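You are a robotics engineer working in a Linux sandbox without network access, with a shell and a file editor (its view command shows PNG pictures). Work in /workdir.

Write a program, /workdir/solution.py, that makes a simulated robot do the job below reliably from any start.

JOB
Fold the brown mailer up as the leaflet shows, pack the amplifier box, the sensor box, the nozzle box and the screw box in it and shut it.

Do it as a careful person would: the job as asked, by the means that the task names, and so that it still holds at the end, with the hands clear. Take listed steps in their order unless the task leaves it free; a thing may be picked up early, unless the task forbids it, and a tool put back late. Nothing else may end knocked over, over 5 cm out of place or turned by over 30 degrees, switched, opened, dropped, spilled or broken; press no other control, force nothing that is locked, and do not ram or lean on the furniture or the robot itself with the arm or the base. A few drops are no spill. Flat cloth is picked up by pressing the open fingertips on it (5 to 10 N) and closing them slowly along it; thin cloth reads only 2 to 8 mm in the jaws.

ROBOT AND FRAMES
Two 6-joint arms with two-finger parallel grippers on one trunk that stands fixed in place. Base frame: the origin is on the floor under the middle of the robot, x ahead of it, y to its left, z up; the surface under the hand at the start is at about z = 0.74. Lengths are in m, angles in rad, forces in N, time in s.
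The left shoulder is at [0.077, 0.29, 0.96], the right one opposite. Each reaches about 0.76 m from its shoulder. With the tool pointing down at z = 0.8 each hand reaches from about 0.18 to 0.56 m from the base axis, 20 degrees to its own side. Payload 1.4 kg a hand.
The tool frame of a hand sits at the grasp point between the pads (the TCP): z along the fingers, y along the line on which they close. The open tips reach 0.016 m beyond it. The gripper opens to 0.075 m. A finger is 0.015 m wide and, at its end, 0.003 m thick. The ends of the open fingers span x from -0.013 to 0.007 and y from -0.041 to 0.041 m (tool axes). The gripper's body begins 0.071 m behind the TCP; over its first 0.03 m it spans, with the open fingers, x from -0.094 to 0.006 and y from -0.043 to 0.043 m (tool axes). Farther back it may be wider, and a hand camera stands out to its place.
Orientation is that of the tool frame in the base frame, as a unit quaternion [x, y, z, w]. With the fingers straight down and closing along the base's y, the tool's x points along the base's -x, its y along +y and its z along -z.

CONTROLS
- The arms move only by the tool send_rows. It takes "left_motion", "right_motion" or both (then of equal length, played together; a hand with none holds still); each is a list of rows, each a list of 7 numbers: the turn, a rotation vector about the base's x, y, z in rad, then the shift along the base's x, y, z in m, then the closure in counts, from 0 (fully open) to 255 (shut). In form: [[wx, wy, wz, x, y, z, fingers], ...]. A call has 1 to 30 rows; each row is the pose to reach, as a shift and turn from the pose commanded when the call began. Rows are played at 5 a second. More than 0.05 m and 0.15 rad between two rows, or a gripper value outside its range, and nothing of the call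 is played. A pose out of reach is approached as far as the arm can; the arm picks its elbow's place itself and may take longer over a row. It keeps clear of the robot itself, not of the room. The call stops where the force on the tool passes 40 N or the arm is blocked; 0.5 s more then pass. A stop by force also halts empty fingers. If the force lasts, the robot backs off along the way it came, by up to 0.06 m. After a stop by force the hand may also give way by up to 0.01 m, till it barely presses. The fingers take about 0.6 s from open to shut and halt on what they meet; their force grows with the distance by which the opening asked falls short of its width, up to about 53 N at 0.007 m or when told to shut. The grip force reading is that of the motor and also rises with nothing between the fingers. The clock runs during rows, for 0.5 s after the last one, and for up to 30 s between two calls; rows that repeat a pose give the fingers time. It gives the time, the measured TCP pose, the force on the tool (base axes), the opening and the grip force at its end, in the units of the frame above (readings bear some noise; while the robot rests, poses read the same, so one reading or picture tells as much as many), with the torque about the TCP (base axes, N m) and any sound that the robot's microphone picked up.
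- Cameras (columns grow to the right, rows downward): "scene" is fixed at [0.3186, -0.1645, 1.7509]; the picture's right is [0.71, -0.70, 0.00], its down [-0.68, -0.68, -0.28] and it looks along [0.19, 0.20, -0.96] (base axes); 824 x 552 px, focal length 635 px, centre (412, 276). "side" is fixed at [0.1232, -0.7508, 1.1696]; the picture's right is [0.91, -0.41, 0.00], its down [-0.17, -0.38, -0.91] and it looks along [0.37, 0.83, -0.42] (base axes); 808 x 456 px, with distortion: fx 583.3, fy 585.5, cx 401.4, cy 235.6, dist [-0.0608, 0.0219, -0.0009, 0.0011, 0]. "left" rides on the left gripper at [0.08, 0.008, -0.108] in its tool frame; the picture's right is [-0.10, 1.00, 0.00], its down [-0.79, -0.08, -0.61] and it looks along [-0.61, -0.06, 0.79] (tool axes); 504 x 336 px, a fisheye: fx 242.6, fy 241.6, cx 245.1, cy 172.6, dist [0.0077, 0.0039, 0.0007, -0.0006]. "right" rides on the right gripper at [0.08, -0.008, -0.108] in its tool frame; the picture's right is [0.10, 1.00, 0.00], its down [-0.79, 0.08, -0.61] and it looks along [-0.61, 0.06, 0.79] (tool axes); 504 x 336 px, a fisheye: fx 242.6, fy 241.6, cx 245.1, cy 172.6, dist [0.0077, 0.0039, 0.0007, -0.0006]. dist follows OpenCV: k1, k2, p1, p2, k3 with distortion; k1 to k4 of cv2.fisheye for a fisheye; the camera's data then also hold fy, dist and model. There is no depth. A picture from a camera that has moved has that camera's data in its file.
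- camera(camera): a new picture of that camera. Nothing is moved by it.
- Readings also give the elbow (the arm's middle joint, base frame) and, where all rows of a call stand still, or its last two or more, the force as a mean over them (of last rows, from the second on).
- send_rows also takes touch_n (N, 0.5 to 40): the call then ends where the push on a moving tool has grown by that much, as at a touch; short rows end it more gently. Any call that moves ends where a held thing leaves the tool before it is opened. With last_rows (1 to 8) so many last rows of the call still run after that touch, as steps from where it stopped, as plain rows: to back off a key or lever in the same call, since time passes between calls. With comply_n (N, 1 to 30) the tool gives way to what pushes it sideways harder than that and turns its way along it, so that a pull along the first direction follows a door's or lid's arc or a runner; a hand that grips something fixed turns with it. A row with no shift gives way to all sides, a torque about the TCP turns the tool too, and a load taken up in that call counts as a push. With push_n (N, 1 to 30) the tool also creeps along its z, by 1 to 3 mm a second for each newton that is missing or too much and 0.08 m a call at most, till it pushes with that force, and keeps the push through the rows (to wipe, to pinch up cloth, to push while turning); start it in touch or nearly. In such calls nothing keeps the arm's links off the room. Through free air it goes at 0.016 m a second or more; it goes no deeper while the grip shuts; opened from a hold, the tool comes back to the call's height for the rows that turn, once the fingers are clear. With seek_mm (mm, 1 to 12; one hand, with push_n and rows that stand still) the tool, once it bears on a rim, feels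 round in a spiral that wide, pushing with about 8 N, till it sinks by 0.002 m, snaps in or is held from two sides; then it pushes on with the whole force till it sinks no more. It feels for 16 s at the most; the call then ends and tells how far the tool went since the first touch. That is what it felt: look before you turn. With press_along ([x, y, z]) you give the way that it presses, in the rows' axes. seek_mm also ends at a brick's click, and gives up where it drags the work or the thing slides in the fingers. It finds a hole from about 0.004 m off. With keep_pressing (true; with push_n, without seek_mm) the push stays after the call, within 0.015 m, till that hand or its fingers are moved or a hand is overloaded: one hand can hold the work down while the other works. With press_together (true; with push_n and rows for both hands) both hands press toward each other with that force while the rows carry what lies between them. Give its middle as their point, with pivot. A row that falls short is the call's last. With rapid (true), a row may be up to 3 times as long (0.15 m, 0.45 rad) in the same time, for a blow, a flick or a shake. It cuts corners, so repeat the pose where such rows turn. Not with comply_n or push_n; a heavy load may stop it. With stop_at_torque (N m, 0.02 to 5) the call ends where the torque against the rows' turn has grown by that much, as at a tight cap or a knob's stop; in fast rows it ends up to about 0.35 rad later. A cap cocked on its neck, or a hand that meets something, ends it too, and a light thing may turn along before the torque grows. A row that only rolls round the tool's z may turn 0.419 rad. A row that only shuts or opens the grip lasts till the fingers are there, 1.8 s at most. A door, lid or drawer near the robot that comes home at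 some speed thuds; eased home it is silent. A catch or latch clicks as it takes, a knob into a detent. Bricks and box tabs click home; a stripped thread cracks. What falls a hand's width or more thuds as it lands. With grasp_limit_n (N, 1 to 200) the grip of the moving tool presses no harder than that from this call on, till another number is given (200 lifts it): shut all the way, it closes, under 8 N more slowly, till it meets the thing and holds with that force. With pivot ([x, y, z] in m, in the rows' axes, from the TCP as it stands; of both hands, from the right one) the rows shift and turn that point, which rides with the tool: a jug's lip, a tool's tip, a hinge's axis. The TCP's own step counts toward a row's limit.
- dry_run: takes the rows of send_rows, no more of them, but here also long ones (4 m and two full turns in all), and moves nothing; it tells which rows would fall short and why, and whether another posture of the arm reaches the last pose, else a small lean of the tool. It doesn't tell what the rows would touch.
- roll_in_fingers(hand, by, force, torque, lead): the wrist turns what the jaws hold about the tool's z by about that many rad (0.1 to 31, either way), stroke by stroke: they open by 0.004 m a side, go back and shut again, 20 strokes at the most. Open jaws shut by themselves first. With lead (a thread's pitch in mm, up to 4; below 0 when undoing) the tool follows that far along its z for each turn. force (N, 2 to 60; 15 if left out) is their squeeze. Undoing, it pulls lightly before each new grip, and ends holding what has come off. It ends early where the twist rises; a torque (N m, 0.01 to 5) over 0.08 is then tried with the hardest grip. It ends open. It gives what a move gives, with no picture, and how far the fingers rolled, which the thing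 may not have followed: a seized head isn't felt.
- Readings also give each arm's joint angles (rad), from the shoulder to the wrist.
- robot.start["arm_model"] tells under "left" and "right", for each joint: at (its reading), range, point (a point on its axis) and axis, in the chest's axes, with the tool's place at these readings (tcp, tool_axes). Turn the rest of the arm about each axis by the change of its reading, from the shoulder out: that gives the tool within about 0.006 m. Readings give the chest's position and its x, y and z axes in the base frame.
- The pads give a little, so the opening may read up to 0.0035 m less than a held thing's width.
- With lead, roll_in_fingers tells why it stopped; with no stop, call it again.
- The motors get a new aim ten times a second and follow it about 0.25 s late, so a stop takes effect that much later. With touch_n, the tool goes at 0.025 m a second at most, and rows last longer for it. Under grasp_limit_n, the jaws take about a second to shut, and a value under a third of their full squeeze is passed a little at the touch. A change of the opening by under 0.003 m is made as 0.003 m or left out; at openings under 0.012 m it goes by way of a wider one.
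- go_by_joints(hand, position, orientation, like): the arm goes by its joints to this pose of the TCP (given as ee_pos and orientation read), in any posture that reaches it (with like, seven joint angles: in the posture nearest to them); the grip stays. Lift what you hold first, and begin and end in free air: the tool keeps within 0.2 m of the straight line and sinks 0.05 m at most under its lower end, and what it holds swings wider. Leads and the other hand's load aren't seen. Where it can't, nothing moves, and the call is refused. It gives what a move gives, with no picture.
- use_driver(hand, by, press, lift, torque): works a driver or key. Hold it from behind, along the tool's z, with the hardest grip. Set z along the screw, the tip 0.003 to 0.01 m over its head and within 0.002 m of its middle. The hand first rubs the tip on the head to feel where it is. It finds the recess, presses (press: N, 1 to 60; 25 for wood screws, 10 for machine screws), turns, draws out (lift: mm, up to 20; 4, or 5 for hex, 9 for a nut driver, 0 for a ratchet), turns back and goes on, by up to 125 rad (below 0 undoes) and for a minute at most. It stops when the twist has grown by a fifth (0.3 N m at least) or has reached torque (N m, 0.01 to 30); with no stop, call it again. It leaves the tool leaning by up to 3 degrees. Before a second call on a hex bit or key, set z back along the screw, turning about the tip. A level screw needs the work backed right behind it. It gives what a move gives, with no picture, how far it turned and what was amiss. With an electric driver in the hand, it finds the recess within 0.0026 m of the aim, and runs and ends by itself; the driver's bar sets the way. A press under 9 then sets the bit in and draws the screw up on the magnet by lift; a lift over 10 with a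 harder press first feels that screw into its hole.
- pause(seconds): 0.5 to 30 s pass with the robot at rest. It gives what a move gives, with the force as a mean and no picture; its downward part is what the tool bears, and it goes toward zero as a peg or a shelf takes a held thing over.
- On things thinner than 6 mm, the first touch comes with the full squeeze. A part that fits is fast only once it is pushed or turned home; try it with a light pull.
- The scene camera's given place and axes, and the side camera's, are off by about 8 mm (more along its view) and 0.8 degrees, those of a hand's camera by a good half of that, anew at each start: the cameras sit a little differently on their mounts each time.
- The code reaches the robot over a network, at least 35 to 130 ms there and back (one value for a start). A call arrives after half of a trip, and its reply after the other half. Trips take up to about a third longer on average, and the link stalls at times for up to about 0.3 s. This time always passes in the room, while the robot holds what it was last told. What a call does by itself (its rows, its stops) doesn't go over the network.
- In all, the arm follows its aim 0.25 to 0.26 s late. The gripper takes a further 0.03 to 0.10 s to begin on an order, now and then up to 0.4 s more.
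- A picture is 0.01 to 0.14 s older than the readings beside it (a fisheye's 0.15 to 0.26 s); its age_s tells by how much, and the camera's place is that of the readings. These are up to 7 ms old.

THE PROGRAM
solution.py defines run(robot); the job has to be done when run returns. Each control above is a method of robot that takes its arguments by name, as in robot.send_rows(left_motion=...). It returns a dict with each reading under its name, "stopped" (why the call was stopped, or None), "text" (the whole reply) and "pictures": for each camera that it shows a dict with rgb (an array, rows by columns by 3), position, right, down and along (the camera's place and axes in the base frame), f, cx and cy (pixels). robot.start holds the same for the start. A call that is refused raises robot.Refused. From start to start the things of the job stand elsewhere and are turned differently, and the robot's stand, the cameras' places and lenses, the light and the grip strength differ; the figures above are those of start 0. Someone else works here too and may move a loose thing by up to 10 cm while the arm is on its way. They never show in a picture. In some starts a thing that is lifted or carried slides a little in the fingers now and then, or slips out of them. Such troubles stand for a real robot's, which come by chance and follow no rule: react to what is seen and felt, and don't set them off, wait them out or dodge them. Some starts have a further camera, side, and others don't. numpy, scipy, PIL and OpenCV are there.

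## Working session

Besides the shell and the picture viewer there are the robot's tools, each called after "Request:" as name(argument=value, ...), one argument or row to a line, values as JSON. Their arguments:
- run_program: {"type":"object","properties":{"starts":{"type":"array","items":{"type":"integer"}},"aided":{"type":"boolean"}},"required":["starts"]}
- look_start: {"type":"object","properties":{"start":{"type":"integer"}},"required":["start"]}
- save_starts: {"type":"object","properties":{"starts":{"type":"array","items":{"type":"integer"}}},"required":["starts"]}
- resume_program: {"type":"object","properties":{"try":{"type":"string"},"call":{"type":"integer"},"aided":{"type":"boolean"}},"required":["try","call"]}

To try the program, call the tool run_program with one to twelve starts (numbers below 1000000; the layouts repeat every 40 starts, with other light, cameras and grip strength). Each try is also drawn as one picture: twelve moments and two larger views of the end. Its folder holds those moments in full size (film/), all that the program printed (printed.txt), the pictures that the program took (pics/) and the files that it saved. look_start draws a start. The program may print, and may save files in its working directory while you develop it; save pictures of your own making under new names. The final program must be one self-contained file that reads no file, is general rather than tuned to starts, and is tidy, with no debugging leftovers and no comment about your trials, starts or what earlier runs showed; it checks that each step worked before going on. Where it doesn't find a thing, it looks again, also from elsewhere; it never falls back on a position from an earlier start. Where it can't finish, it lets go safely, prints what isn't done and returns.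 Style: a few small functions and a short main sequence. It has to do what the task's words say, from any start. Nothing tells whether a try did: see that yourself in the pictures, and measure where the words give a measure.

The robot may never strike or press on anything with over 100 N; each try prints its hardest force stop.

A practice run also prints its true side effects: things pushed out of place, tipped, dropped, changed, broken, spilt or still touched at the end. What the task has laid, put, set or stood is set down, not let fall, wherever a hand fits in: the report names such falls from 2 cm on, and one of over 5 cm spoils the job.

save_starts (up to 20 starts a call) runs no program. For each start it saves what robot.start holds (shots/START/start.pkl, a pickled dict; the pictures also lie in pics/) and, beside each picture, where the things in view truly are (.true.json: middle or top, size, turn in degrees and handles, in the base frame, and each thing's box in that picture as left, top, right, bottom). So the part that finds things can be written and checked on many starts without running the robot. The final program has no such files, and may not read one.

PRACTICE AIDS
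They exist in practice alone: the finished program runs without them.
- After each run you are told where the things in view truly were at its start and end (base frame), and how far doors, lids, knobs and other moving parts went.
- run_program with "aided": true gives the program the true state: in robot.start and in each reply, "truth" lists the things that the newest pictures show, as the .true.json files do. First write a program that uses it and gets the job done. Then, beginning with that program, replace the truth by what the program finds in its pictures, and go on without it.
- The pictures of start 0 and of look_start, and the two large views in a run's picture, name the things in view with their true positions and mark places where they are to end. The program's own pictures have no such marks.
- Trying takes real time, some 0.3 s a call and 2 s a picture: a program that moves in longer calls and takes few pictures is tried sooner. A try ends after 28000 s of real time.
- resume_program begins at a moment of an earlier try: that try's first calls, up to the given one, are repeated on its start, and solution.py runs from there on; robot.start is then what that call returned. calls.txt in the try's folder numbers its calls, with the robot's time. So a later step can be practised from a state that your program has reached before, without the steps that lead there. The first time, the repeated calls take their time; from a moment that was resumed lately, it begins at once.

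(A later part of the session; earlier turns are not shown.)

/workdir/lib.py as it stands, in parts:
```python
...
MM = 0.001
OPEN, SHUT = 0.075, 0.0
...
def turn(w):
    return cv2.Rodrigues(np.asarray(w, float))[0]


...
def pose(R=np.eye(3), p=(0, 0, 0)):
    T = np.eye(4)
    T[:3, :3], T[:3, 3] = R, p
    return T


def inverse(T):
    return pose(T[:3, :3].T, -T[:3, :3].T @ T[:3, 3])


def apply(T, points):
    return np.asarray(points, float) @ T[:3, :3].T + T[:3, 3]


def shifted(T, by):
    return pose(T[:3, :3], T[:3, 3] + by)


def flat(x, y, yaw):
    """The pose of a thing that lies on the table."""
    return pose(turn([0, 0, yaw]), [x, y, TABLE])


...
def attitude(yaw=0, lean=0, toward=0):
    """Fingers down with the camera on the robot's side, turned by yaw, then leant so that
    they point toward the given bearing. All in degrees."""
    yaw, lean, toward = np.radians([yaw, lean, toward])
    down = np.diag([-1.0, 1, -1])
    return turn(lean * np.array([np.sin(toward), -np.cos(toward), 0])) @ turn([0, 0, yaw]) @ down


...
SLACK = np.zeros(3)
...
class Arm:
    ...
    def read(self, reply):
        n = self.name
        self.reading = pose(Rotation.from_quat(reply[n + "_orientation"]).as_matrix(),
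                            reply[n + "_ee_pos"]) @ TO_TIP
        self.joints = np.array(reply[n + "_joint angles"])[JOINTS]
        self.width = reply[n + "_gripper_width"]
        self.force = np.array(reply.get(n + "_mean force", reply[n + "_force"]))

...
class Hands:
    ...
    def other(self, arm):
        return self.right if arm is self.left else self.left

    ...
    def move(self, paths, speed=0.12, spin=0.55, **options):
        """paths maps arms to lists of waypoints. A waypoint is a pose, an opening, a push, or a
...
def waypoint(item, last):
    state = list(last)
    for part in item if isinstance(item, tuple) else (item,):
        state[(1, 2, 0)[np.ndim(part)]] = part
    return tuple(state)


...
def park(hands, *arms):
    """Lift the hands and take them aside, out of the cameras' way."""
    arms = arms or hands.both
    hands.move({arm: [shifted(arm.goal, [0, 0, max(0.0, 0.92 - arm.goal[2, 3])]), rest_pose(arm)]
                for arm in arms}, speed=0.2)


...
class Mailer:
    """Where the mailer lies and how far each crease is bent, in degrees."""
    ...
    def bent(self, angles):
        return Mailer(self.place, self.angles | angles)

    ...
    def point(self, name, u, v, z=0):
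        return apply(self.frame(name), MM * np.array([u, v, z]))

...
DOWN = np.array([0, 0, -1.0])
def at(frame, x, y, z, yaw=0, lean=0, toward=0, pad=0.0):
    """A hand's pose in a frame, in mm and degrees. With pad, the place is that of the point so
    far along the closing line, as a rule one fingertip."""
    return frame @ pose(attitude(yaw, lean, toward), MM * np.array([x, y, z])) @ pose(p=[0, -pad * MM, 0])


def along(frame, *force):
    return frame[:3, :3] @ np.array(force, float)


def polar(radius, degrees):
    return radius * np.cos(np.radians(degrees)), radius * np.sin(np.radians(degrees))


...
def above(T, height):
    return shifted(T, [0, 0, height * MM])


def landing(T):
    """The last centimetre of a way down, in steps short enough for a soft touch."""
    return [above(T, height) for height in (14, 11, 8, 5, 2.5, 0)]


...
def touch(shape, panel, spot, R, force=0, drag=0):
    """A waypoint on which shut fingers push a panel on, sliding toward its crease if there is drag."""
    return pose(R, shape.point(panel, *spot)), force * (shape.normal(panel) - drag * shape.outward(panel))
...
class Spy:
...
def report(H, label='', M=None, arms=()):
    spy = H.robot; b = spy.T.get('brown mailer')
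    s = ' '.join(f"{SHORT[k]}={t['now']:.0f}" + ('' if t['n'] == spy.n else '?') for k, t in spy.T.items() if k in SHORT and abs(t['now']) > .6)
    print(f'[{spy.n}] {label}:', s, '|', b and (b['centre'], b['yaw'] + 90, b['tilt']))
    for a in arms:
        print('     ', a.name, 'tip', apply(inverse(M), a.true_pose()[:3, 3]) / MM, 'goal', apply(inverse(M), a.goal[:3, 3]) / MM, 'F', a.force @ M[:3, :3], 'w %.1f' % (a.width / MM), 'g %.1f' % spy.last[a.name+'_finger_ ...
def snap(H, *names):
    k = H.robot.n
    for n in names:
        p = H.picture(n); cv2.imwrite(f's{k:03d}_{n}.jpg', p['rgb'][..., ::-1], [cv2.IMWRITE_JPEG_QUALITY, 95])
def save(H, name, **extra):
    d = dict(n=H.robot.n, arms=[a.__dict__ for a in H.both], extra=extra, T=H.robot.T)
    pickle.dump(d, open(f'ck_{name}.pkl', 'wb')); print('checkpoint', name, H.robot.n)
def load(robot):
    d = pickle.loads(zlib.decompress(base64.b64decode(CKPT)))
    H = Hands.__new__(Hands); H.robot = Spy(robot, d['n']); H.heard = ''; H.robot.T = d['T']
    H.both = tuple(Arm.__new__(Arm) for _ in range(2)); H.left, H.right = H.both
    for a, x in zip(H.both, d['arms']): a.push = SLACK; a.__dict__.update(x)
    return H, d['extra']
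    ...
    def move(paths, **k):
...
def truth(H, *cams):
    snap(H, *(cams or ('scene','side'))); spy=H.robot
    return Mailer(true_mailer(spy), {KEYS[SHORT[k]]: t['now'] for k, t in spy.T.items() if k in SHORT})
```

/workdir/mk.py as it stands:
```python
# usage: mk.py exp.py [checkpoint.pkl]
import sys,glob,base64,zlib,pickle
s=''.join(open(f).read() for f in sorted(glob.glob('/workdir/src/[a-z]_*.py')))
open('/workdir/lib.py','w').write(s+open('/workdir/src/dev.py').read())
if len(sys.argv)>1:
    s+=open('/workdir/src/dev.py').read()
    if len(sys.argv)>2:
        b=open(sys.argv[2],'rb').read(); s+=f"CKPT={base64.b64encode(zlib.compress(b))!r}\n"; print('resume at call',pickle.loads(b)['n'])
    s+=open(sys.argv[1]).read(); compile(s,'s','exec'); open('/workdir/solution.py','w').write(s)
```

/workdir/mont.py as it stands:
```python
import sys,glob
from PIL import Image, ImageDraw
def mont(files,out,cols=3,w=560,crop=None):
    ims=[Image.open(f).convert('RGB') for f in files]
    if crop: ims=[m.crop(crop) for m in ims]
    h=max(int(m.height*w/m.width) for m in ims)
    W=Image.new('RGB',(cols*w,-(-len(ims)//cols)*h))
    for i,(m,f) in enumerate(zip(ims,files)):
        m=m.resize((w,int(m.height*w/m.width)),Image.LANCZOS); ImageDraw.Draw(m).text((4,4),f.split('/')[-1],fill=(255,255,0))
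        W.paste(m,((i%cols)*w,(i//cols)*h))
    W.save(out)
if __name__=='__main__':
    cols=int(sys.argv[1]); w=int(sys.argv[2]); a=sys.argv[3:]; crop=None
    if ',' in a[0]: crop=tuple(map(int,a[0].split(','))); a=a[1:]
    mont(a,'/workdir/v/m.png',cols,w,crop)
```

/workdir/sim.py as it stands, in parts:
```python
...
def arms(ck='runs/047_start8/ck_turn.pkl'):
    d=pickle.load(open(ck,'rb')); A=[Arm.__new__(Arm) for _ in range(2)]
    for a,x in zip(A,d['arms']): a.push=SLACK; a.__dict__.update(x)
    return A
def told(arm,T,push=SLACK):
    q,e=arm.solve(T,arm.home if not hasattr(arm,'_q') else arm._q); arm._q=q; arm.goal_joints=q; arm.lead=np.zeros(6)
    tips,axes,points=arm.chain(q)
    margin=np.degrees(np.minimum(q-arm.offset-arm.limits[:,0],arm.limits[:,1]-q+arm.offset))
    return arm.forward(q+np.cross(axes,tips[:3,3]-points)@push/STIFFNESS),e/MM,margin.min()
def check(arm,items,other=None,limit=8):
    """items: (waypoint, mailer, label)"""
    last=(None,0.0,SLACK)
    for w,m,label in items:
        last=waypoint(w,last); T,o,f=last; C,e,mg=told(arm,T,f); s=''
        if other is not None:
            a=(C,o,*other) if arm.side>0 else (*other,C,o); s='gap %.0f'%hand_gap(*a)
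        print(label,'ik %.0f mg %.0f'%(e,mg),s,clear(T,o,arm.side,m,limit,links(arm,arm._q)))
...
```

```bash
cd /workdir; awk '/^def run\(robot\)/{f=1} f' runs/046_start8/solution.py | cut -c1-400; echo; tail -20 runs/046_start8/printed.txt | cut -c1-220; echo; tail -20 runs/049_start8/printed.txt | cut -c1-220; ls runs/028_start8 | head -30;  awk '/^def run\(robot\)/{f=1} f' runs/028_start8/solution.py | cut -c1-300
```

```text
def run(robot):
    H,X=load(robot); L,R=H.both; cam=X['cam']; m=truth(H); m=m.bent({'back':80,'lid':10,'flap':1})
    lid,fr=R,L; W=turned(m.place,-90*lid.side); v=0
    att=lambda a,lean: W[:3,:3]@attitude(0,lean,-90*a.side)
    u=m.place[:3,0]
    Rp=W[:3,:3]@attitude(0,10,0)
    G=pose(Rp,m.point('flap',238,0,1.5))
    st=lambda phi,r,lean,F=0,mu=0: touch(m.bent({'front':phi}),'front',(-54-r,-30*lid.side),att(fr,lean),F,mu)
    H.move({lid:[(above(G@pose(p=[0,0,-.05]),20),OPEN)],fr:[(st(25,110,60)[0],SHUT)]},speed=.2)
    H.move({lid:[G,SHUT,G,about(G[:3,3],m.place[:3,1],.1)@above(G,60)]}); 
    H.move({fr:[st(3,80,60),st(4,42,60)]},speed=.08)
    H.move({lid:[above(G,4),.03,OPEN,G@pose(p=[0,0,-.06])]}); snap(H,'side'); report(H,'propped',W,[L])
    T=pose(W[:3,:3]@attitude(0,28,0),m.point('floor',12,10*lid.side,4))
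    H.move({lid:[(above(T,215),SHUT),above(T,25)]})
    H.move({lid:[above(T,20),above(T,17),*landing(T),16*DOWN-2*u]},speed=.07); snap(H,'side'); report(H,'held',W,[L,R])
    for S in ([st(10,44,60,3),st(20,46,60,6),st(35,47,60,7),st(50,47,60,7.5)],[st(70,47,60,7.5),st(90,47,60,7.5),st(110,47,60,7.5)],[st(125,47,58,8),st(140,47,55,9)]):
        H.move({fr:S},speed=.07); snap(H,'side'); report(H,'fold',W,[L,R])
    H.move({fr:[st(125,47,58,2),st(100,47,60,0),st(70,55,60,0),st(50,100,60,0)]},speed=.1)
    H.move({lid:[SLACK,above(T,215)]}); park(H); snap(H,'side','scene'); report(H,'done',W)
    save(H,'F',M=m.place,cam=cam)

[89] propped: B=77 lid=11 | ([0.442, 0.083, 0.751], 267.0, 10)
      left tip [29.3 96.3  6.5] goal [30.  96.   2.9] F [ 5.4  2.2 -1.9] w 0.0 g 39.5 rot 0.9
[92] held: F=14 B=77 Ro=1 lid=11 | ([0.442, 0.083, 0.745], 267.0, 4)
      left tip [29.7 96.5  5.7] goal [30.  96.   2.9] F [ 4.7  3.4 -1. ] w 0.0 g 38.9 rot 0.7
      right tip [-15.  -10.3   3.8] goal [-10. -12.   4.] F [-1.5 -3.7 18.3] w 0.0 g 39.5 rot 0.5
[94] fold: Lo=1 F=45 B=77 Ro=1 lid=11 | ([0.442, 0.082, 0.747], 267.0, 5)
      left tip [30.1 79.6 35. ] goal [30.  85.4 36.5] F [ 12.3   8.7 -10.5] w 0.0 g 39.2 rot 1.7
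      right tip [-15.3 -10.1   4.3] goal [-10. -12.   4.] F [-1.8 -2.8 20.4] w 0.0 g 39.4 rot 0.5
[96] fold: F=118 B=76 Ro=1 lid=10 | ([0.443, 0.08, 0.741], 265.0, 0)
      left tip [24.7 32.7 38.4] goal [30.  39.3 46.2] F [ 7.2  6.1 -2.2] w 0.0 g 39.0 rot 1.1
      right tip [-14.6 -12.2   0.9] goal [-10. -12.   4.] F [-1.1 -1.  20. ] w 0.0 g 39.5 rot 0.4
[98] fold: Lfe=-6 F=138 B=76 Rfe=-6 lid=10 | ([0.443, 0.08, 0.741], 265.0, 0)
      left tip [23.4 19.9 27.2] goal [30.  19.  32.9] F [8.1 6.5 3.4] w 0.0 g 39.2 rot 1.6
      right tip [-14.6 -12.2   0.9] goal [-10. -12.   4.] F [-0.4 -0.5 19.7] w 0.0 g 38.5 rot 0.4
[103] done: Lfe=-1? F=70 B=76? Rfe=-1 lid=10? | ([0.443, 0.08, 0.741], 265.0, 0)
checkpoint F 103

[117] front ear: Lfe=5 F=81 B=76 Rfe=-1 lid=10? | ([0.404, -0.003, 0.741], -7.0, 0)
      left tip [-60.8  59.2  24.5] goal [-39.9  59.7  30. ] F [0.8 1.3 3.9] w 0.0 g 39.3 rot 4.3
[122] back ear: Lfe=6 F=70 Lbe=-1 B=67 Rfe=-1 lid=10? | ([0.408, -0.002, 0.741], -10.0, 0)
      left tip [50.2 51.5 41.6] goal [36.1 59.7 27.8] F [-4.   2.7  1.2] w 0.0 g 39.3 rot 3.8
[130] front ear: Lfe=6 F=56 Lbe=-1 B=67 Rfe=147 lid=10? | ([0.409, -0.002, 0.741], -9.0, 0)
      right tip [-51.5 -60.3  25.8] goal [-39.9 -59.7  30. ] F [ 0.7 -2.5  1.3] w 0.0 g 37.5 rot 2.4
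[135] back ear: Lfe=6 Lo=1 F=56 Lbe=-1 B=66 Rfe=74 lid=10? Rbe=130 Rw=50 | ([0.419, 0.003, 0.741], -3.0, 0)
      right tip [ 48.4 -55.2  37.9] goal [ 36.1 -59.7  27.8] F [-2.6 -2.6  0. ] w 0.0 g 37.6 rot 3.0
[140] ears: Lfe=6 Lo=1 F=56? Lbe=-1? B=66? Rfe=74 lid=10? Rbe=66? Rw=50 | ([0.419, 0.003, 0.741], -3.0, 0)
checkpoint ears 140
calls.txt
film
film.png
pics
printed.txt
s048_left.jpg
s048_side.jpg
s052_scene.jpg
solution.py
def run(robot):
    H,X=load(robot); L,R=H.both; M=X['M']
    P=lambda u,v,z,*att,w=0: M@pose(attitude(*att),MM*np.array([u,v,z]))@pose(p=[0,w*MM,0])
    F=lambda *f: M[:3,:3]@np.array(f,float)
    def at(a,th,out=0,up=0):
        s=a.side; t=np.radians(th)
        return P(0,s*(151.3+6.8*np.cos(t/2)+56.4*np.cos(t)+out),6.8*np.sin(t/2)+56.4*np.sin(t)+up,0,6,-90*s,w=-37.5*s)
    def f(a,th,N=13):
        d=np.radians(max(th-11,th*.3)); return F(0,-N*a.side*np.cos(d),-N*np.sin(d))
    H.move({a:[(at(a,0,5,40),OPEN)] for a in H.both},speed=.2)
    H.move({a:[at(a,0,5,0),F(0,0,-2),(at(a,0),F(0,-6*a.side,-2)),f(a,0)] for a in H.both},speed=.08)
    report(H,'squeeze',M,H.both)
    H.move({a:[(at(a,th),f(a,th)) for th in range(10,71,10)] for a in H.both},speed=.06)
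    report(H,'arc',M,H.both); snap(H,'side','left')
    H.move({a:[SLACK,at(a,70,30,30)] for a in H.both},speed=.08)
    park(H); snap(H,'scene'); report(H,'end')
```

View /workdir/start0/pics/000_side.png

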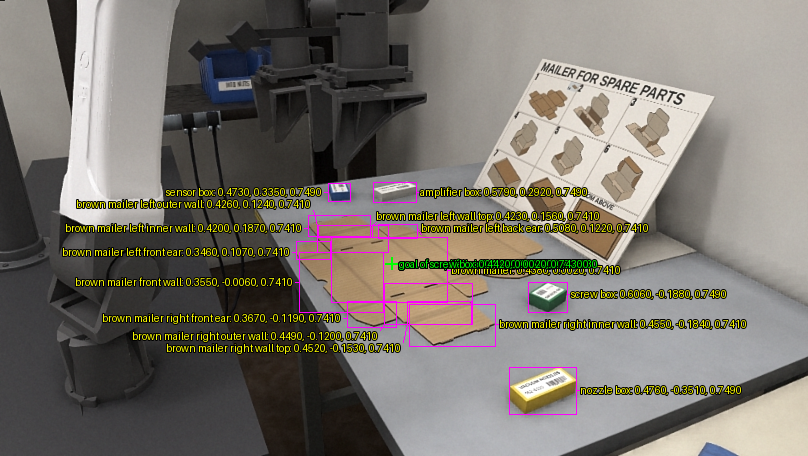

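```bash
cd /workdir; cat > exp.py <<'E'
def aside(W,T,s,v=230,z=130):
    p=apply(inverse(W),T[:3,3]); return pose(T[:3,:3],apply(W,[p[0],s*v*MM,z*MM]))
def run(robot):
    H,X=load(robot); L,R=H.both; cam=X['cam']; m=Mailer(X['M'],{'front':70,'back':78,'lid':10}); W=m.place
    for arm in H.both:
        s=arm.side; hold=H.other(arm)
        T=at(W,5,0,4,70*s,42,70*s)
        H.move({hold:[(aside(W,T,-s),SHUT),above(T,110),above(T,30)]},speed=.2); H.move({hold:[above(T,20),*landing(T),15*DOWN]},speed=.08)
        for name,e,atts in (('front ear',-1,[(-80,45,-80)]*6),('back ear',1,[(0,55,-90),(0,55,-90),(0,58,-80),(0,58,-65),(-40,54,-52),(-50,46,-48)])):
            P=[touch(m.bent({(name,s):a}),(name,s),(e*(54+22),s*132),W[:3,:3]@attitude(y*s,l,t*s),f) for a,f,(y,l,t) in zip((-42,25,60,90,120,145),(0,2,2.5,2.5,2.5,2.5),atts)]
            H.move({arm:[(aside(W,P[0][0],s,200,110),SHUT),aside(W,P[0][0],s,165,50),P[0]]},speed=.15)
            H.move({arm:P[1:3]},speed=.08); snap(H,'scene'); report(H,name,W,[arm])
            H.move({arm:P[3:]},speed=.08); snap(H,'scene',arm.name); report(H,name,W,[arm])
            H.move({arm:[(P[-2][0],SLACK),P[-3][0],aside(W,P[-3][0],s,135,40),aside(W,P[-3][0],s,200,110)]},speed=.12)
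        H.move({hold:[SLACK,above(T,110),aside(W,T,-s)]},speed=.2)
    park(H); m=truth(H); report(H,'ears')
    save(H,'ears',M=m.place,cam=cam)
E
python3 mk.py exp.py runs/047_start8/ck_turn.pkl
```

```text
resume at call 111
```

Request:
resume_program(
  try="047_start8",
  call=111,
  aided=true,
)

```text
start 8: the program ran to its end; ended at 263 s after 37 calls; force stops 0; side effects: none; picture: runs/050_start8/film.png
truly, at the start (base frame, m): brown mailer middle [0.401, 0.007, 0.741], turned -88.0 degrees; amplifier box middle [0.462, 0.265, 0.749], turned 133.0 degrees; brown mailer inside top [0.405, 0.007, 0.743], turned -88.0 degrees; sensor box middle [0.324, 0.325, 0.749], turned 123.0 degrees; nozzle box middle [0.532, -0.334, 0.749], turned -128.0 degrees; screw box middle [0.513, -0.239, 0.749], turned -66.0 degrees; brown mailer left front ear middle [0.315, 0.118, 0.741], turned to -0.0 degrees (shut 90.0, open 0.0); brown mailer left wall top middle [0.396, 0.162, 0.741], turned to 0.0 degrees (shut 90.0, open 0.0); brown mailer left inner wall middle [0.395, 0.194, 0.741], turned to 0.0 degrees (shut 90.0, open 0.0); brown mailer left outer wall middle [0.397, 0.13, 0.741], turned to -0.0 degrees (shut 90.0, open 0.0); brown mailer front wall middle [0.318, 0.005, 0.741], turned to 0.0 degrees (shut 90.0, open 0.0); brown mailer left back ear middle [0.479, 0.123, 0.741], turned to 0.0 degrees (shut 90.0, open 0.0); brown mailer back wall middle [0.484, 0.01, 0.741], turned to -0.0 degrees (shut 90.0, open 0.0); blue t-shirt middle [0.478, -0.602, 0.73], its own corners (two of the hem, then the upper outer ends) [[0.555, -0.418, 0.722], [0.627, -0.493, 0.722], [0.454, -0.602, 0.733], [0.508, -0.618, 0.729]], the middle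 of its top edge [0.684, -0.715, 0.732], 29% lying open; brown mailer right front ear middle [0.322, -0.109, 0.741], turned to -0.0 degrees (shut 90.0, open 0.0); brown mailer left lid wing middle [0.562, 0.115, 0.741], turned to 0.0 degrees (shut 90.0, open 0.0)
truly, at the end (base frame, m): brown mailer middle [0.399, -0.003, 0.741], turned -93.0 degrees; amplifier box middle [0.466, 0.239, 0.749], turned 142.0 degrees; brown mailer inside top [0.403, -0.003, 0.743], turned -93.0 degrees; sensor box middle [0.324, 0.325, 0.749], turned 123.0 degrees; nozzle box middle [0.532, -0.334, 0.749], turned -128.0 degrees; screw box middle [0.515, -0.232, 0.749], turned -66.0 degrees; brown mailer right inner wall middle [0.389, -0.189, 0.742], turned to -0.0 degrees (shut 90.0, open 0.0); brown mailer left inner wall middle [0.409, 0.183, 0.742], turned to 0.1 degrees (shut 90.0, open 0.0); blue t-shirt middle [0.478, -0.602, 0.73], its own corners (two of the hem, then the upper outer ends) [[0.555, -0.418, 0.722], [0.627, -0.493, 0.722], [0.454, -0.602, 0.733], [0.508, -0.618, 0.729]], the middle of its top edge [0.684, -0.715, 0.732], 29% lying open; brown mailer right wall top middle [0.391, -0.158, 0.742], turned to 0.0 degrees (shut 90.0, open 0.0); brown mailer left wall top middle [0.407, 0.152, 0.742], turned to -0.1 degrees (shut 90.0, open 0.0); brown mailer left front ear middle [0.356, 0.094, 0.777], turned to 77.8 degrees (shut 90.0, open 0.0); brown mailer right front ear middle [0.346, -0.095, 0.777], turned to 78.3 degrees (shut 90.0, open 0.0); brown mailer right outer wall middle [0.393, -0.125, 0.742], turned to 0.0 degrees (shut 90.0, open 0.0); brown mailer left outer wall middle [0.405, 0.119, 0.742], turned to 0.4 degrees (shut 90.0, open 0.0); brown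 mailer right lid wing middle [0.487, -0.111, 0.845], turned to 0.1 degrees (shut 90.0, open 0.0)
truly, parts that move: brown mailer left front ear turns from 90 (shut) to 0 (open) degrees: -0 at the start, -0.9 to 153.1 on the way, 77.8 at the end; brown mailer left wall top turns from 90 (shut) to 0 (open) degrees: 0 at the start, -0.1 to 0 on the way, -0.1 at the end; brown mailer left inner wall turns from 90 (shut) to 0 (open) degrees: 0 at the start, 0 to 0.1 on the way, 0.1 at the end; brown mailer left outer wall turns from 90 (shut) to 0 (open) degrees: -0 at the start, -0 to 0.8 on the way, 0.4 at the end; brown mailer front wall turns from 90 (shut) to 0 (open) degrees: 0 at the start, 0 to 78.8 on the way, 60.1 at the end; brown mailer left back ear turns from 90 (shut) to 0 (open) degrees: 0 at the start, -0.3 to 149.1 on the way, 76.4 at the end; brown mailer back wall turns from 90 (shut) to 0 (open) degrees: -0 at the start, -0 to 82 on the way, 64.3 at the end; brown mailer right front ear turns from 90 (shut) to 0 (open) degrees: -0 at the start, -0.9 to 153.4 on the way, 78.3 at the end
[116] front ear: Lfe=77 Lo=1 F=75 B=79 Rfe=-1? lid=10 | ([0.395, -0.001, 0.741], -1.0, 0)
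      left tip [-22.4 108.9  39. ] goal [-28.  112.3  34.4] F [-4.   2.5  1.4] w 0.0 g 39.3 rot 1.6
[119] front ear: Lfe=153 Lo=1 F=62 B=79 Rfe=-1 lid=10 | ([0.395, -0.001, 0.741], -1.0, 0)
      left tip [-50.1  55.2  27.7] goal [-37.7  56.5  30.8] F [-0.6  1.9  3.3] w 0.0 g 38.9 rot 2.5
[123] back ear: Lfe=78 Lo=1 F=62 Lbe=72 B=82 Rfe=-1? lid=10 | ([0.395, -0.001, 0.741], -1.0, 0)
      left tip [ 17.4 109.6  28.8] goal [ 23.7 112.3  30.4] F [ 4.1  0.9 -3.2] w 0.0 g 39.4 rot 1.6
[126] back ear: Lfe=78 F=62 Lbe=149 B=64 Rfe=-1? Lw=1 lid=10 | ([0.398, -0.003, 0.741], -3.0, 0)
      left tip [45.6 49.8 41. ] goal [33.8 56.5 28.3] F [-4.9  3.6  0.8] w 0.0 g 39.4 rot 3.4
[133] front ear: Lfe=78 F=78 Lbe=76 B=64 Rfe=73 Lw=1? lid=10? | ([0.398, -0.003, 0.741], -3.0, 0)
      right tip [ -20.6 -106.6   40.3] goal [ -28.  -112.3   34.4] F [-5.2 -3.9  2. ] w 0.0 g 37.9 rot 2.1
[136] front ear: Lfe=78 F=60 Lbe=76 B=64 Rfe=153 Lw=1? lid=10 | ([0.398, -0.003, 0.741], -3.0, 0)
      right tip [-49.7 -55.3  27.4] goal [-37.7 -56.5  30.8] F [ 2.7 -0.7  3.1] w 0.0 g 37.9 rot 2.4
[140] back ear: Lfe=78 F=60 Lbe=76 B=78 Rfe=78 Lw=1? lid=10? Rbe=68 | ([0.398, -0.003, 0.741], -3.0, 0)
      right tip [  13.5 -109.7   28.7] goal [  23.7 -112.3   30.4] F [ 4.  -2.7 -1.8] w 0.0 g 37.8 rot 2.2
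[143] back ear: Lfe=78 F=60 Lbe=76 B=64 Rfe=78 Lw=1? lid=10 Rbe=150 | ([0.399, -0.003, 0.741], -3.0, 0)
      right tip [ 45.2 -50.2  39.7] goal [ 33.8 -56.5  28.3] F [-5.1 -4.3  2.5] w 0.0 g 37.6 rot 3.2
[148] ears: Lfe=78 F=60? Lbe=76? B=64? Rfe=78 Lw=1? lid=10? Rbe=77? | ([0.399, -0.003, 0.741], -3.0, 0)
checkpoint ears 148
```

```bash
cd /workdir; ls runs/050_start8; python3 mont.py 2 700 runs/050_start8/s146_side.jpg runs/050_start8/s146_scene.jpg; python3 - <<'E'
from PIL import Image
im=Image.open('/workdir/start0/pics/000_side.png'); print(im.size)
E
```

```text
calls.txt
ck_ears.pkl
film
film.png
pics
printed.txt
s115_scene.jpg
s117_left.jpg
s117_scene.jpg
s122_scene.jpg
s124_left.jpg
s124_scene.jpg
s132_scene.jpg
s134_right.jpg
s134_scene.jpg
s139_scene.jpg
s141_right.jpg
s141_scene.jpg
s146_scene.jpg
s146_side.jpg
solution.py
(808, 456)
```

View /workdir/v/m.png

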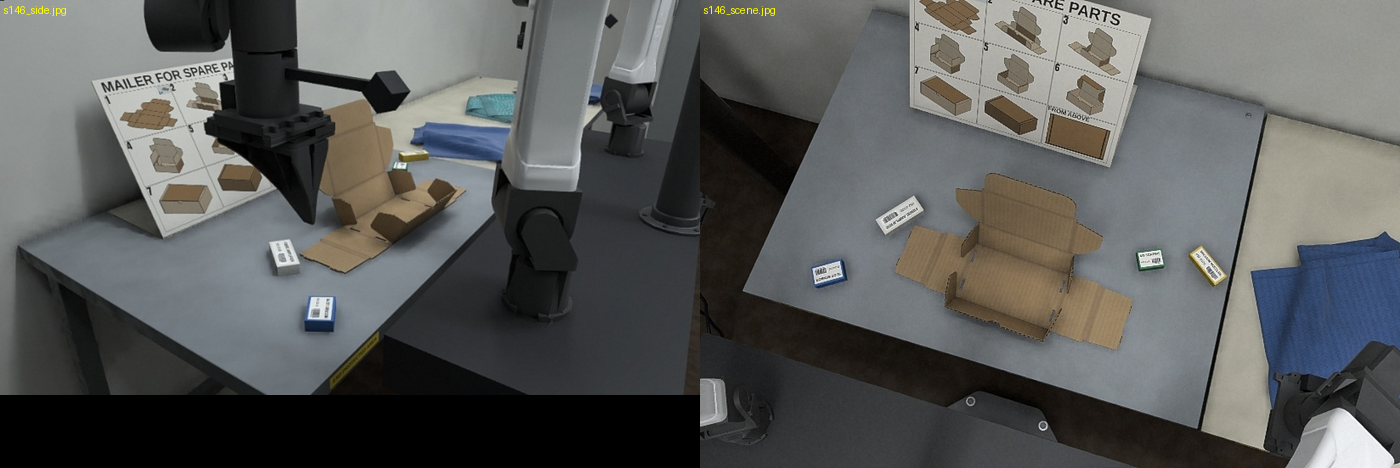

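```bash
cd /workdir; cat > side.py <<'E'
def astride(side, inward, forward):
    return turn([-side*np.radians(inward),0,0]) @ attitude(0,forward,0)
def rolled(m,s,outer,bend):
    return m.bent({('outer',s):outer,('top',s):bend/2,('inner',s):bend/2})
def raise_path(m,s,u=0):
    W=m.place
    def hand(outer,bend,v,opening,inward,forward,force=0,dip=0):
        R=W[:3,:3]@astride(s,inward,forward); sh=rolled(m,s,outer,bend)
        p=sh.point(('inner',s),u,s*v)
        c,d=polar(force,dip)
        return pose(R,p-R[:,1]*s*opening*MM/2),opening*MM,along(W,0,-s*c,-d)
    T=hand(0,0,220.5,75,6,0)[0]
    P=[(above(T,50),OPEN),*landing(T),2*DOWN,hand(0,0,214.5,75,6,0,6.3,18),hand(0,0,214.5,75,6,0,11,6)]
    S=[(0,0)]*len(P)
    for a in [(5,1,214.5,75,6,0,11,2),(12,5,214.5,75,6,5,10,5),(22,10,213,75,6,12,7,12),(35,12,210,65,6,20,4.5,15),(50,12,206,50,6,25,3,15),(65,12,202,40,10,25,2.5,15),(80,12,198,32,18,25,2.5,12),(90,25,197,32,25,25,4,20),(90,50,197,32,30,25,5,45),(90,70,197,32,30,25,5,65)]:
        P.append(hand(*a)); S.append(a[:2])
    for a in [(90,40,197,32,28,25),(70,35,200,32,20,25),(45,30,200,32,15,25),(45,30,245,32,15,25)]:
        P.append(hand(*a)); S.append(a[:2])
    return P,S
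def tuck_path(m,s,u=0):
    W=m.place
    def hand(outer,bend,r,opening,inward,f_in=0,f_down=0,forward=25):
        R=W[:3,:3]@astride(s,inward,forward); sh=rolled(m,s,outer,bend)
        p=sh.point(('inner',s),u,s*(158.1+r))
        return pose(R,p+R[:,1]*s*opening*MM/2),opening*MM,along(W,0,-s*f_in,-f_down)
    A=[(25,25,40,60,50),(47,33,40,60,50),(70,35,40,60,50,2,0),(88,45,40,60,50,3.5,2),(90,65,42,60,42,3,4),(90,90,42,56,26,1.5,4.5),(90,120,42,46,6,1,4.5),(90,145,42,35,3,1.5,3.5),(90,165,42,22,3,2,2),(90,180,42,5,3,2,2)]
    return [hand(*a) for a in A],[a[:2] for a in A]
E
cat > t.py <<'E'
from sim import *
exec(open('side.py').read())
L,R=arms()
m=Mailer(flat(.399,-.003,np.radians(-3)),{'front':60,'back':70,'lid':10}|{(e,s):88 for e in ('front ear','back ear') for s in (1,-1)})
for f in (raise_path,tuck_path):
    PL,S=f(m,1); PR,_=f(m,-1)
    lr=(None,0,SLACK); ll=lr
    for a,b,st in zip(PL,PR,S):
        lr=waypoint(b,lr); C,e,mg=told(R,lr[0],lr[2]); ll=waypoint(a,ll)
        check(L,[(ll,rolled(rolled(m,1,*st),-1,*st),str(st)+' R%.0f/%.0f'%(e,mg))],(C,lr[1]))
E
python3 t.py
```

```text
(0, 0) R0/44 ik 0 mg 43 gap 235 {'Lw': '-4f-4'}
(0, 0) R0/50 ik 0 mg 49 gap 235 {'Lw': '-3f-4'}
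(0, 0) R0/51 ik 0 mg 49 gap 235 {'Lw': '-3f-4'}
(0, 0) R0/51 ik 0 mg 50 gap 235 {'Lw': '-3f-4', 'Li': '6f+0', 'table': '8f+0'}
(0, 0) R0/52 ik 0 mg 50 gap 235 {'Lw': '-1f-4', 'Li': '4f+0', 'table': '5f+0'}
(0, 0) R0/52 ik 0 mg 51 gap 235 {'Lw': '-1f-4', 'Lo': '7f-0', 'Lt': '7f-0', 'Li': '4f+0', 'table': '2f+0'}
(0, 0) R0/53 ik 0 mg 51 gap 235 {'Lw': '0f-4', 'Lo': '5f-0', 'Lt': '5f-0', 'Li': '5f+0', 'table': '-0f+0'}
(0, 0) R0/53 ik 0 mg 51 gap 234 {'Lw': '0f-4', 'Lo': '5f-0', 'Lt': '5f-0', 'Li': '5f+0', 'table': '-0f+0'}
(0, 0) R0/53 ik 0 mg 51 gap 193 {'Lw': '-4f-4', 'Lo': '5f-0', 'Li': '-1f+0', 'table': '-0f+0'}
(0, 0) R0/53 ik 0 mg 51 gap 141 {'Lw': '-4f-4', 'Lo': '5f-0', 'Li': '-1f+0', 'table': '-0f+0'}
(5, 1) R0/51 ik 0 mg 49 gap 138 {'Lw': '-8f-4', 'Li': '-1f+0'}
(12, 5) R0/54 ik 0 mg 53 gap 143 {'Lw': '-3f-4', 'Li': '-1f+0'}
(22, 10) R0/59 ik 0 mg 59 gap 154 {'Li': '-2f+0'}
(35, 12) R0/56 ik 0 mg 60 gap 160 {'Li': '-2f+0'}
(50, 12) R0/54 ik 0 mg 57 gap 148 {'Li': '-3f+0'}
(65, 12) R0/56 ik 0 mg 59 gap 129 {'Li': '-1f+0'}
(80, 12) R0/54 ik 0 mg 57 gap 97 {'Li': '1f+0'}
(90, 25) R0/52 ik 0 mg 55 gap 58 {'Li': '-0f+0'}
(90, 50) R0/49 ik 0 mg 53 gap 47 {'Li': '-0f+0'}
(90, 70) R0/49 ik 0 mg 53 gap 51 {'Li': '0f+0'}
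(90, 40) R0/51 ik 0 mg 54 gap 68 {'Li': '-1f+0'}
(70, 35) R0/52 ik 0 mg 56 gap 116 {'Li': '-0f+0'}
(45, 30) R0/48 ik 0 mg 53 gap 201 {'Li': '0f+0'}
(45, 30) R0/53 ik 0 mg 57 gap 223 {}
(25, 25) R0/34 ik 0 mg 41 gap 261 {'Li': '-2f-0'}
(47, 33) R0/32 ik 0 mg 41 gap 211 {'Li': '-1f-0'}
(70, 35) R0/33 ik 0 mg 40 gap 142 {'Li': '-1f-0'}
(88, 45) R0/34 ik 0 mg 40 gap 86 {'Lo': '5f+0', 'Li': '-1f-0'}
(90, 65) R0/37 ik 0 mg 43 gap 82 {'Lo': '1f+0', 'Li': '-1f-0'}
(90, 90) R0/46 ik 0 mg 49 gap 86 {'Lo': '2f+0', 'Li': '-1f-0'}
(90, 120) R0/59 ik 0 mg 60 gap 56 {'Lbe': '7f+0', 'Lo': '1f+0', 'Lt': '3f+0', 'Li': '-1f-0'}
(90, 145) R0/59 ik 0 mg 61 gap 53 {'Lfe': '3f+0', 'Lbe': '3f+0', 'Lo': '2f+0', 'Lt': '3f+0', 'Li': '-0f-0'}
(90, 165) R0/58 ik 0 mg 59 gap 64 {'Lfe': '3f+0', 'Lbe': '3f+0', 'Lo': '1f+0', 'Lt': '4f+1', 'Li': '-0f-0'}
(90, 180) R0/57 ik 0 mg 59 gap 76 {'Lfe': '-1f+0', 'Lbe': '0f+0', 'Lo': '-4f+0', 'Lt': '-3f+1', 'Li': '-2f-1'}
```

```bash
cd /workdir; sed -i 's/def raise_path(m,s,u=0)/def raise_path(m,s,u=-6)/; s/,75,6,0)\[0\]/,75,6,10)[0]/; s/,75,6,0,6.3,18/,75,6,10,6.3,18/; s/,75,6,0,11,6/,75,6,10,11,6/; s/(5,1,214.5,75,6,0,11,2),(12,5,214.5,75,6,5,10,5),(22,10,213,75,6,12,7,12)/(5,1,214.5,75,6,11,11,2),(12,5,214.5,75,6,13,10,5),(22,10,213,75,6,16,7,12)/' side.py; python3 t.py | head -14 | cut -c1-120
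cat side.py > exp.py; cat >> exp.py <<'E'
def run(robot):
    H,X=load(robot); L,R=H.both; cam=X['cam']; m=Mailer(X['M'],{'front':60,'back':64,'lid':10}); W=m.place
    P={a:raise_path(m,a.side)[0] for a in H.both}
    H.move({a:P[a][:1] for a in P},speed=.2)
    for i,j in ((1,10),(10,14),(14,17),(17,20),(20,30)):
        H.move({a:P[a][i:j] for a in P},speed=.08); snap(H,'side','scene'); report(H,'raise%d'%j,W,H.both)
    save(H,'raised',M=m.place,cam=cam)
    P={a:tuck_path(m,a.side)[0] for a in H.both}
    H.move({a:[shifted(P[a][0][0],along(W,0,a.side*.03,.02))] for a in P},speed=.15)
    for i,j in ((0,4),(4,6),(6,8),(8,10)):
        H.move({a:P[a][i:j] for a in P},speed=.08); snap(H,'side','scene'); report(H,'tuck%d'%j,W,H.both)
    H.move({a:[SLACK,.04,above(a.goal,90)] for a in P},speed=.1)
    park(H); m=truth(H); report(H,'sides')
    save(H,'sides',M=m.place,cam=cam)
E
python3 mk.py exp.py runs/050_start8/ck_ears.pkl
```

```text
(0, 0) R0/58 ik 0 mg 58 gap 236 {}
(0, 0) R0/58 ik 0 mg 63 gap 236 {'Lw': '2f-3'}
(0, 0) R0/57 ik 0 mg 63 gap 236 {'Lw': '1f-3', 'Li': '7f+0'}
(0, 0) R0/57 ik 0 mg 63 gap 236 {'Lw': '1f-3', 'Li': '4f+0', 'table': '7f+0'}
(0, 0) R0/57 ik 0 mg 63 gap 236 {'Lw': '0f-3', 'Lo': '7f-0', 'Lt': '7f-0', 'Li': '4f+0', 'table': '4f+0'}
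(0, 0) R0/57 ik 0 mg 63 gap 236 {'Lw': '1f-3', 'Lo': '5f-0', 'Lt': '5f-0', 'Li': '4f+0', 'table': '1f+0'}
(0, 0) R0/57 ik 0 mg 63 gap 236 {'Lw': '0f-3', 'Lo': '3f-0', 'Lt': '5f-0', 'Li': '5f+0', 'table': '-1f+0'}
(0, 0) R0/57 ik 0 mg 63 gap 235 {'Lw': '0f-3', 'Lo': '3f-0', 'Lt': '5f-0', 'Li': '5f+0', 'table': '-1f+0'}
(0, 0) R0/58 ik 0 mg 63 gap 193 {'Lw': '0f-3', 'Lo': '3f-0', 'Li': '-1f+0', 'table': '-1f+0'}
(0, 0) R0/58 ik 0 mg 63 gap 139 {'Lw': '0f-3', 'Lo': '3f-0', 'Li': '-1f+0', 'table': '-1f+0'}
(5, 1) R0/57 ik 0 mg 62 gap 136 {'Lw': '2f-3', 'Li': '-1f+0'}
(12, 5) R0/56 ik 0 mg 61 gap 141 {'Lw': '3f-3', 'Li': '-1f+0'}
(22, 10) R0/55 ik 0 mg 60 gap 154 {'Li': '-2f+0'}
(35, 12) R0/54 ik 0 mg 58 gap 160 {'Li': '-2f+0'}
resume at call 148
```

Request:
resume_program(
  try="050_start8",
  call=148,
  aided=true,
)

```text
start 8: the program ran to its end; ended at 294 s after 33 calls; force stops 0; side effects: none; picture: runs/051_start8/film.png
truly, at the start (base frame, m): brown mailer middle [0.401, 0.007, 0.741], turned -88.0 degrees; amplifier box middle [0.462, 0.265, 0.749], turned 133.0 degrees; brown mailer inside top [0.405, 0.007, 0.743], turned -88.0 degrees; sensor box middle [0.324, 0.325, 0.749], turned 123.0 degrees; nozzle box middle [0.532, -0.334, 0.749], turned -128.0 degrees; screw box middle [0.513, -0.239, 0.749], turned -66.0 degrees; brown mailer left front ear middle [0.315, 0.118, 0.741], turned to -0.0 degrees (shut 90.0, open 0.0); brown mailer left wall top middle [0.396, 0.162, 0.741], turned to 0.0 degrees (shut 90.0, open 0.0); brown mailer left inner wall middle [0.395, 0.194, 0.741], turned to 0.0 degrees (shut 90.0, open 0.0); brown mailer left outer wall middle [0.397, 0.13, 0.741], turned to -0.0 degrees (shut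 90.0, open 0.0); brown mailer front wall middle [0.318, 0.005, 0.741], turned to 0.0 degrees (shut 90.0, open 0.0); brown mailer left back ear middle [0.479, 0.123, 0.741], turned to 0.0 degrees (shut 90.0, open 0.0); brown mailer back wall middle [0.484, 0.01, 0.741], turned to -0.0 degrees (shut 90.0, open 0.0); blue t-shirt middle [0.478, -0.602, 0.73], its own corners (two of the hem, then the upper outer ends) [[0.555, -0.418, 0.722], [0.627, -0.493, 0.722], [0.454, -0.602, 0.733], [0.508, -0.618, 0.729]], the middle of its top edge [0.684, -0.715, 0.732], 29% lying open; brown mailer right front ear middle [0.322, -0.109, 0.741], turned to -0.0 degrees (shut 90.0, open 0.0); brown mailer left lid wing middle [0.562, 0.115, 0.741], turned to 0.0 degrees (shut 90.0, open 0.0)
truly, at the end (base frame, m): brown mailer middle [0.411, -0.061, 0.741], turned -93.0 degrees; amplifier box middle [0.466, 0.239, 0.749], turned 142.0 degrees; brown mailer inside top [0.415, -0.061, 0.743], turned -93.0 degrees; sensor box middle [0.324, 0.325, 0.749], turned 123.0 degrees; nozzle box middle [0.532, -0.334, 0.749], turned -128.0 degrees; screw box middle [0.515, -0.232, 0.749], turned -66.0 degrees; brown mailer right inner wall middle [0.4, -0.247, 0.747], turned to 2.9 degrees (shut 90.0, open 0.0); brown mailer right wall top middle [0.402, -0.215, 0.743], turned to 5.3 degrees (shut 90.0, open 0.0); brown mailer right front ear middle [0.358, -0.153, 0.777], turned to 78.0 degrees (shut 90.0, open 0.0); brown mailer right outer wall middle [0.404, -0.183, 0.742], turned to 0.7 degrees (shut 90.0, open 0.0); blue t-shirt middle [0.478, -0.602, 0.73], its own corners (two of the hem, then the upper outer ends) [[0.555, -0.418, 0.722], [0.627, -0.493, 0.722], [0.454, -0.602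, 0.733], [0.508, -0.618, 0.729]], the middle of its top edge [0.684, -0.715, 0.732], 29% lying open; brown mailer right lid wing middle [0.498, -0.169, 0.845], turned to 0.1 degrees (shut 90.0, open 0.0); brown mailer right back ear middle [0.45, -0.158, 0.776], turned to 76.9 degrees (shut 90.0, open 0.0); brown mailer left inner wall middle [0.421, 0.125, 0.747], turned to 2.9 degrees (shut 90.0, open 0.0); spare lead coupler middle [0.238, 0.848, 0.807], turned 0.0 degrees; brown mailer front wall middle [0.343, -0.057, 0.766], turned to 60.1 degrees (shut 90.0, open 0.0)
truly, parts that move: brown mailer left front ear turns from 90 (shut) to 0 (open) degrees: -0 at the start, -0.9 to 153.1 on the way, 77.5 at the end; brown mailer left wall top turns from 90 (shut) to 0 (open) degrees: 0 at the start, -0.1 to 6.7 on the way, 6.7 at the end; brown mailer left inner wall turns from 90 (shut) to 0 (open) degrees: 0 at the start, 0 to 2.9 on the way, 2.9 at the end; brown mailer left outer wall turns from 90 (shut) to 0 (open) degrees: -0 at the start, -0 to 0.8 on the way, 0.1 at the end; brown mailer front wall turns from 90 (shut) to 0 (open) degrees: 0 at the start, 0 to 78.8 on the way, 60.1 at the end; brown mailer left back ear turns from 90 (shut) to 0 (open) degrees: 0 at the start, -0.3 to 149.1 on the way, 76 at the end; brown mailer back wall turns from 90 (shut) to 0 (open) degrees: -0 at the start, -0 to 82 on the way, 64.6 at the end; brown mailer right front ear turns from 90 (shut) to 0 (open) degrees: -0 at the start, -0.9 to 153.4 on the way, 78 at the end
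-150.1   79.6] F [ 1.8 -0.6 -1.8] w 65.1 g 0.1 rot 4.4
[158] raise17: Lfe=78 Lt=7 Li=3 F=60 Lbe=76 B=64? Rfe=78 Lw=1 Rt=5? Ro=1? lid=10 Rbe=77 | ([0.411, -0.061, 0.741], -3.0, 0)
      left tip [ -5.8  78.4 113.6] goal [ -6.   88.7 110.4] F [ 2.9 -2.4 -0.3] w 32.3 g 0.1 rot 2.3
      right tip [ -4.8 -79.6 114.5] goal [ -6.  -88.7 110.4] F [ 6.2  3.7 -0.4] w 31.9 g 0.1 rot 2.3
[161] raise20: Lfe=78 Lt=7 Li=3 F=60 Lbe=76 B=65 Rfe=78 Lw=1 Rt=5? Ro=1? lid=10 Rbe=77? | ([0.411, -0.061, 0.741], -3.0, 0)
      left tip [-25.9  43.5  69.6] goal [-6.  39.4 87.9] F [0.6 0.4 2.3] w 32.3 g 0.1 rot 4.5
      right tip [-23.7 -46.6  69. ] goal [ -6.  -39.4  87.9] F [-0.9 -2.7  1.9] w 31.9 g 0.0 rot 4.5
[164] raise30: Lfe=78 Lt=7 Li=3 F=60 Lbe=76? B=65? Rfe=78 Lw=1 Rt=5? Ro=1 lid=10 Rbe=77 | ([0.411, -0.061, 0.741], -3.0, 0)
      left tip [ -7.1 146.7 134.6] goal [ -6.  146.2 136.2] F [-2.6  0.3 -3.6] w 32.3 g 0.0 rot 0.2
      right tip [  -5.9 -145.8  135.8] goal [  -6.  -146.2  136.2] F [-1.1  2.  -4.3] w 31.9 g 0.0 rot 0.4
checkpoint raised 164
[168] tuck4: Lfe=78 Lt=7 Li=3 F=60 Lbe=76 B=65 Rfe=78 Lw=1? Ri=3? Rt=5? Ro=1 lid=10? Rbe=77 | ([0.411, -0.061, 0.741], -3.0, 0)
      left tip [-9.6 79.1 70.3] goal [-0.  85.9 73.2] F [-4.   1.8  5. ] w 59.6 g 0.1 rot 2.2
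      right tip [-10.4 -80.7  69.4] goal [ -0.  -85.9  73.2] F [-3.2 -3.   0.9] w 60.1 g 0.1 rot 2.4
[171] tuck6: Lfe=78 Lt=7 Li=3 F=60 Lbe=76 B=65 Rfe=78 Lw=1? Ri=3? Rt=5? Ro=1 lid=10? Rbe=77 | ([0.411, -0.061, 0.741], -3.0, 0)
      left tip [-17.7  75.3  38.9] goal [ 0.  71.6 53.6] F [-2.5  0.9  0.2] w 56.7 g 0.1 rot 3.7
      right tip [-16.5 -77.8  38.5] goal [ -0.  -71.6  53.6] F [-0.9 -1.1  2.4] w 56.9 g 0.0 rot 3.8
[174] tuck8: Lfe=78 Lt=7 Li=3 F=60 Lbe=76 B=65 Rfe=78 Lw=1? Ri=3? Rt=5? Ro=1 lid=10? Rbe=77 | ([0.411, -0.061, 0.741], -3.0, 0)
      left tip [-11.7  76.6  18.3] goal [-0.  78.9 27.2] F [-5.8  3.6  2.6] w 34.7 g 0.0 rot 2.4
      right tip [ -9.6 -77.8  18.5] goal [ -0.  -78.9  27.2] F [-2.4 -4.1  2.5] w 35.1 g 0.0 rot 2.0
[177] tuck10: Lfe=78 Lt=7 Li=3 F=60 Lbe=76 B=65 Rfe=78 Lw=1? Ri=3? Rt=5? Ro=1 lid=10? Rbe=77 | ([0.411, -0.061, 0.741], -3.0, 0)
      left tip [-4.9 79.2 14.7] goal [ 0.  87.4 17.5] F [-0.1 -0.3  1.7] w 4.2 g 0.0 rot 1.8
      right tip [ -4.7 -78.4  14.7] goal [ -0.  -87.4  17.5] F [-0.3  1.1  2.5] w 4.6 g 0.0 rot 1.8
[181] sides: Lfe=78? Lt=7? Li=3 F=60 Lbe=76? B=65? Rfe=78 Lw=1? Ri=3 Rt=5 Ro=1 lid=10? Rbe=77 | ([0.411, -0.061, 0.741], -3.0, 0)
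checkpoint sides 181
```

```bash
cd /workdir; head -8 runs/051_start8/printed.txt | cut -c1-200; ls runs/051_start8/s1*side.jpg | head -3 | xargs python3 mont.py 3 640 100,100,620,400
```

```text
[152] raise10: Lfe=78 F=60? Lbe=76 B=64? Rfe=78 Lw=1? lid=10? Rbe=77 | ([0.4, -0.006, 0.741], -3.0, 0)
      left tip [ -8.  171.1   2.3] goal [ -6.  177.2   3.9] F [-5.8 11.4  1.7] w 75.0 g 0.5 rot 1.3
      right tip [  -9.7 -174.     3.4] goal [  -6.  -177.2    3.9] F [ -5.  -12.1   0.7] w 75.0 g 1.8 rot 1.2
[155] raise14: Lfe=78 Lt=7 Li=3 F=60 Lbe=76? B=64? Rfe=78 Lw=1? Rt=5 Ro=1 lid=10? Rbe=77 | ([0.411, -0.061, 0.741], -3.0, 0)
      left tip [ -6.4 129.1  82.1] goal [ -6.  150.1  79.6] F [ 5.4 -1.6 -0.9] w 65.1 g 0.0 rot 4.3
      right tip [  -7.1 -130.6   81.7] goal [  -6.  -150.1   79.6] F [ 1.8 -0.6 -1.8] w 65.1 g 0.1 rot 4.4
[158] raise17: Lfe=78 Lt=7 Li=3 F=60 Lbe=76 B=64? Rfe=78 Lw=1 Rt=5? Ro=1? lid=10 Rbe=77 | ([0.411, -0.061, 0.741], -3.0, 0)
      left tip [ -5.8  78.4 113.6] goal [ -6.   88.7 110.4] F [ 2.9 -2.4 -0.3] w 32.3 g 0.1 rot 2.3
```

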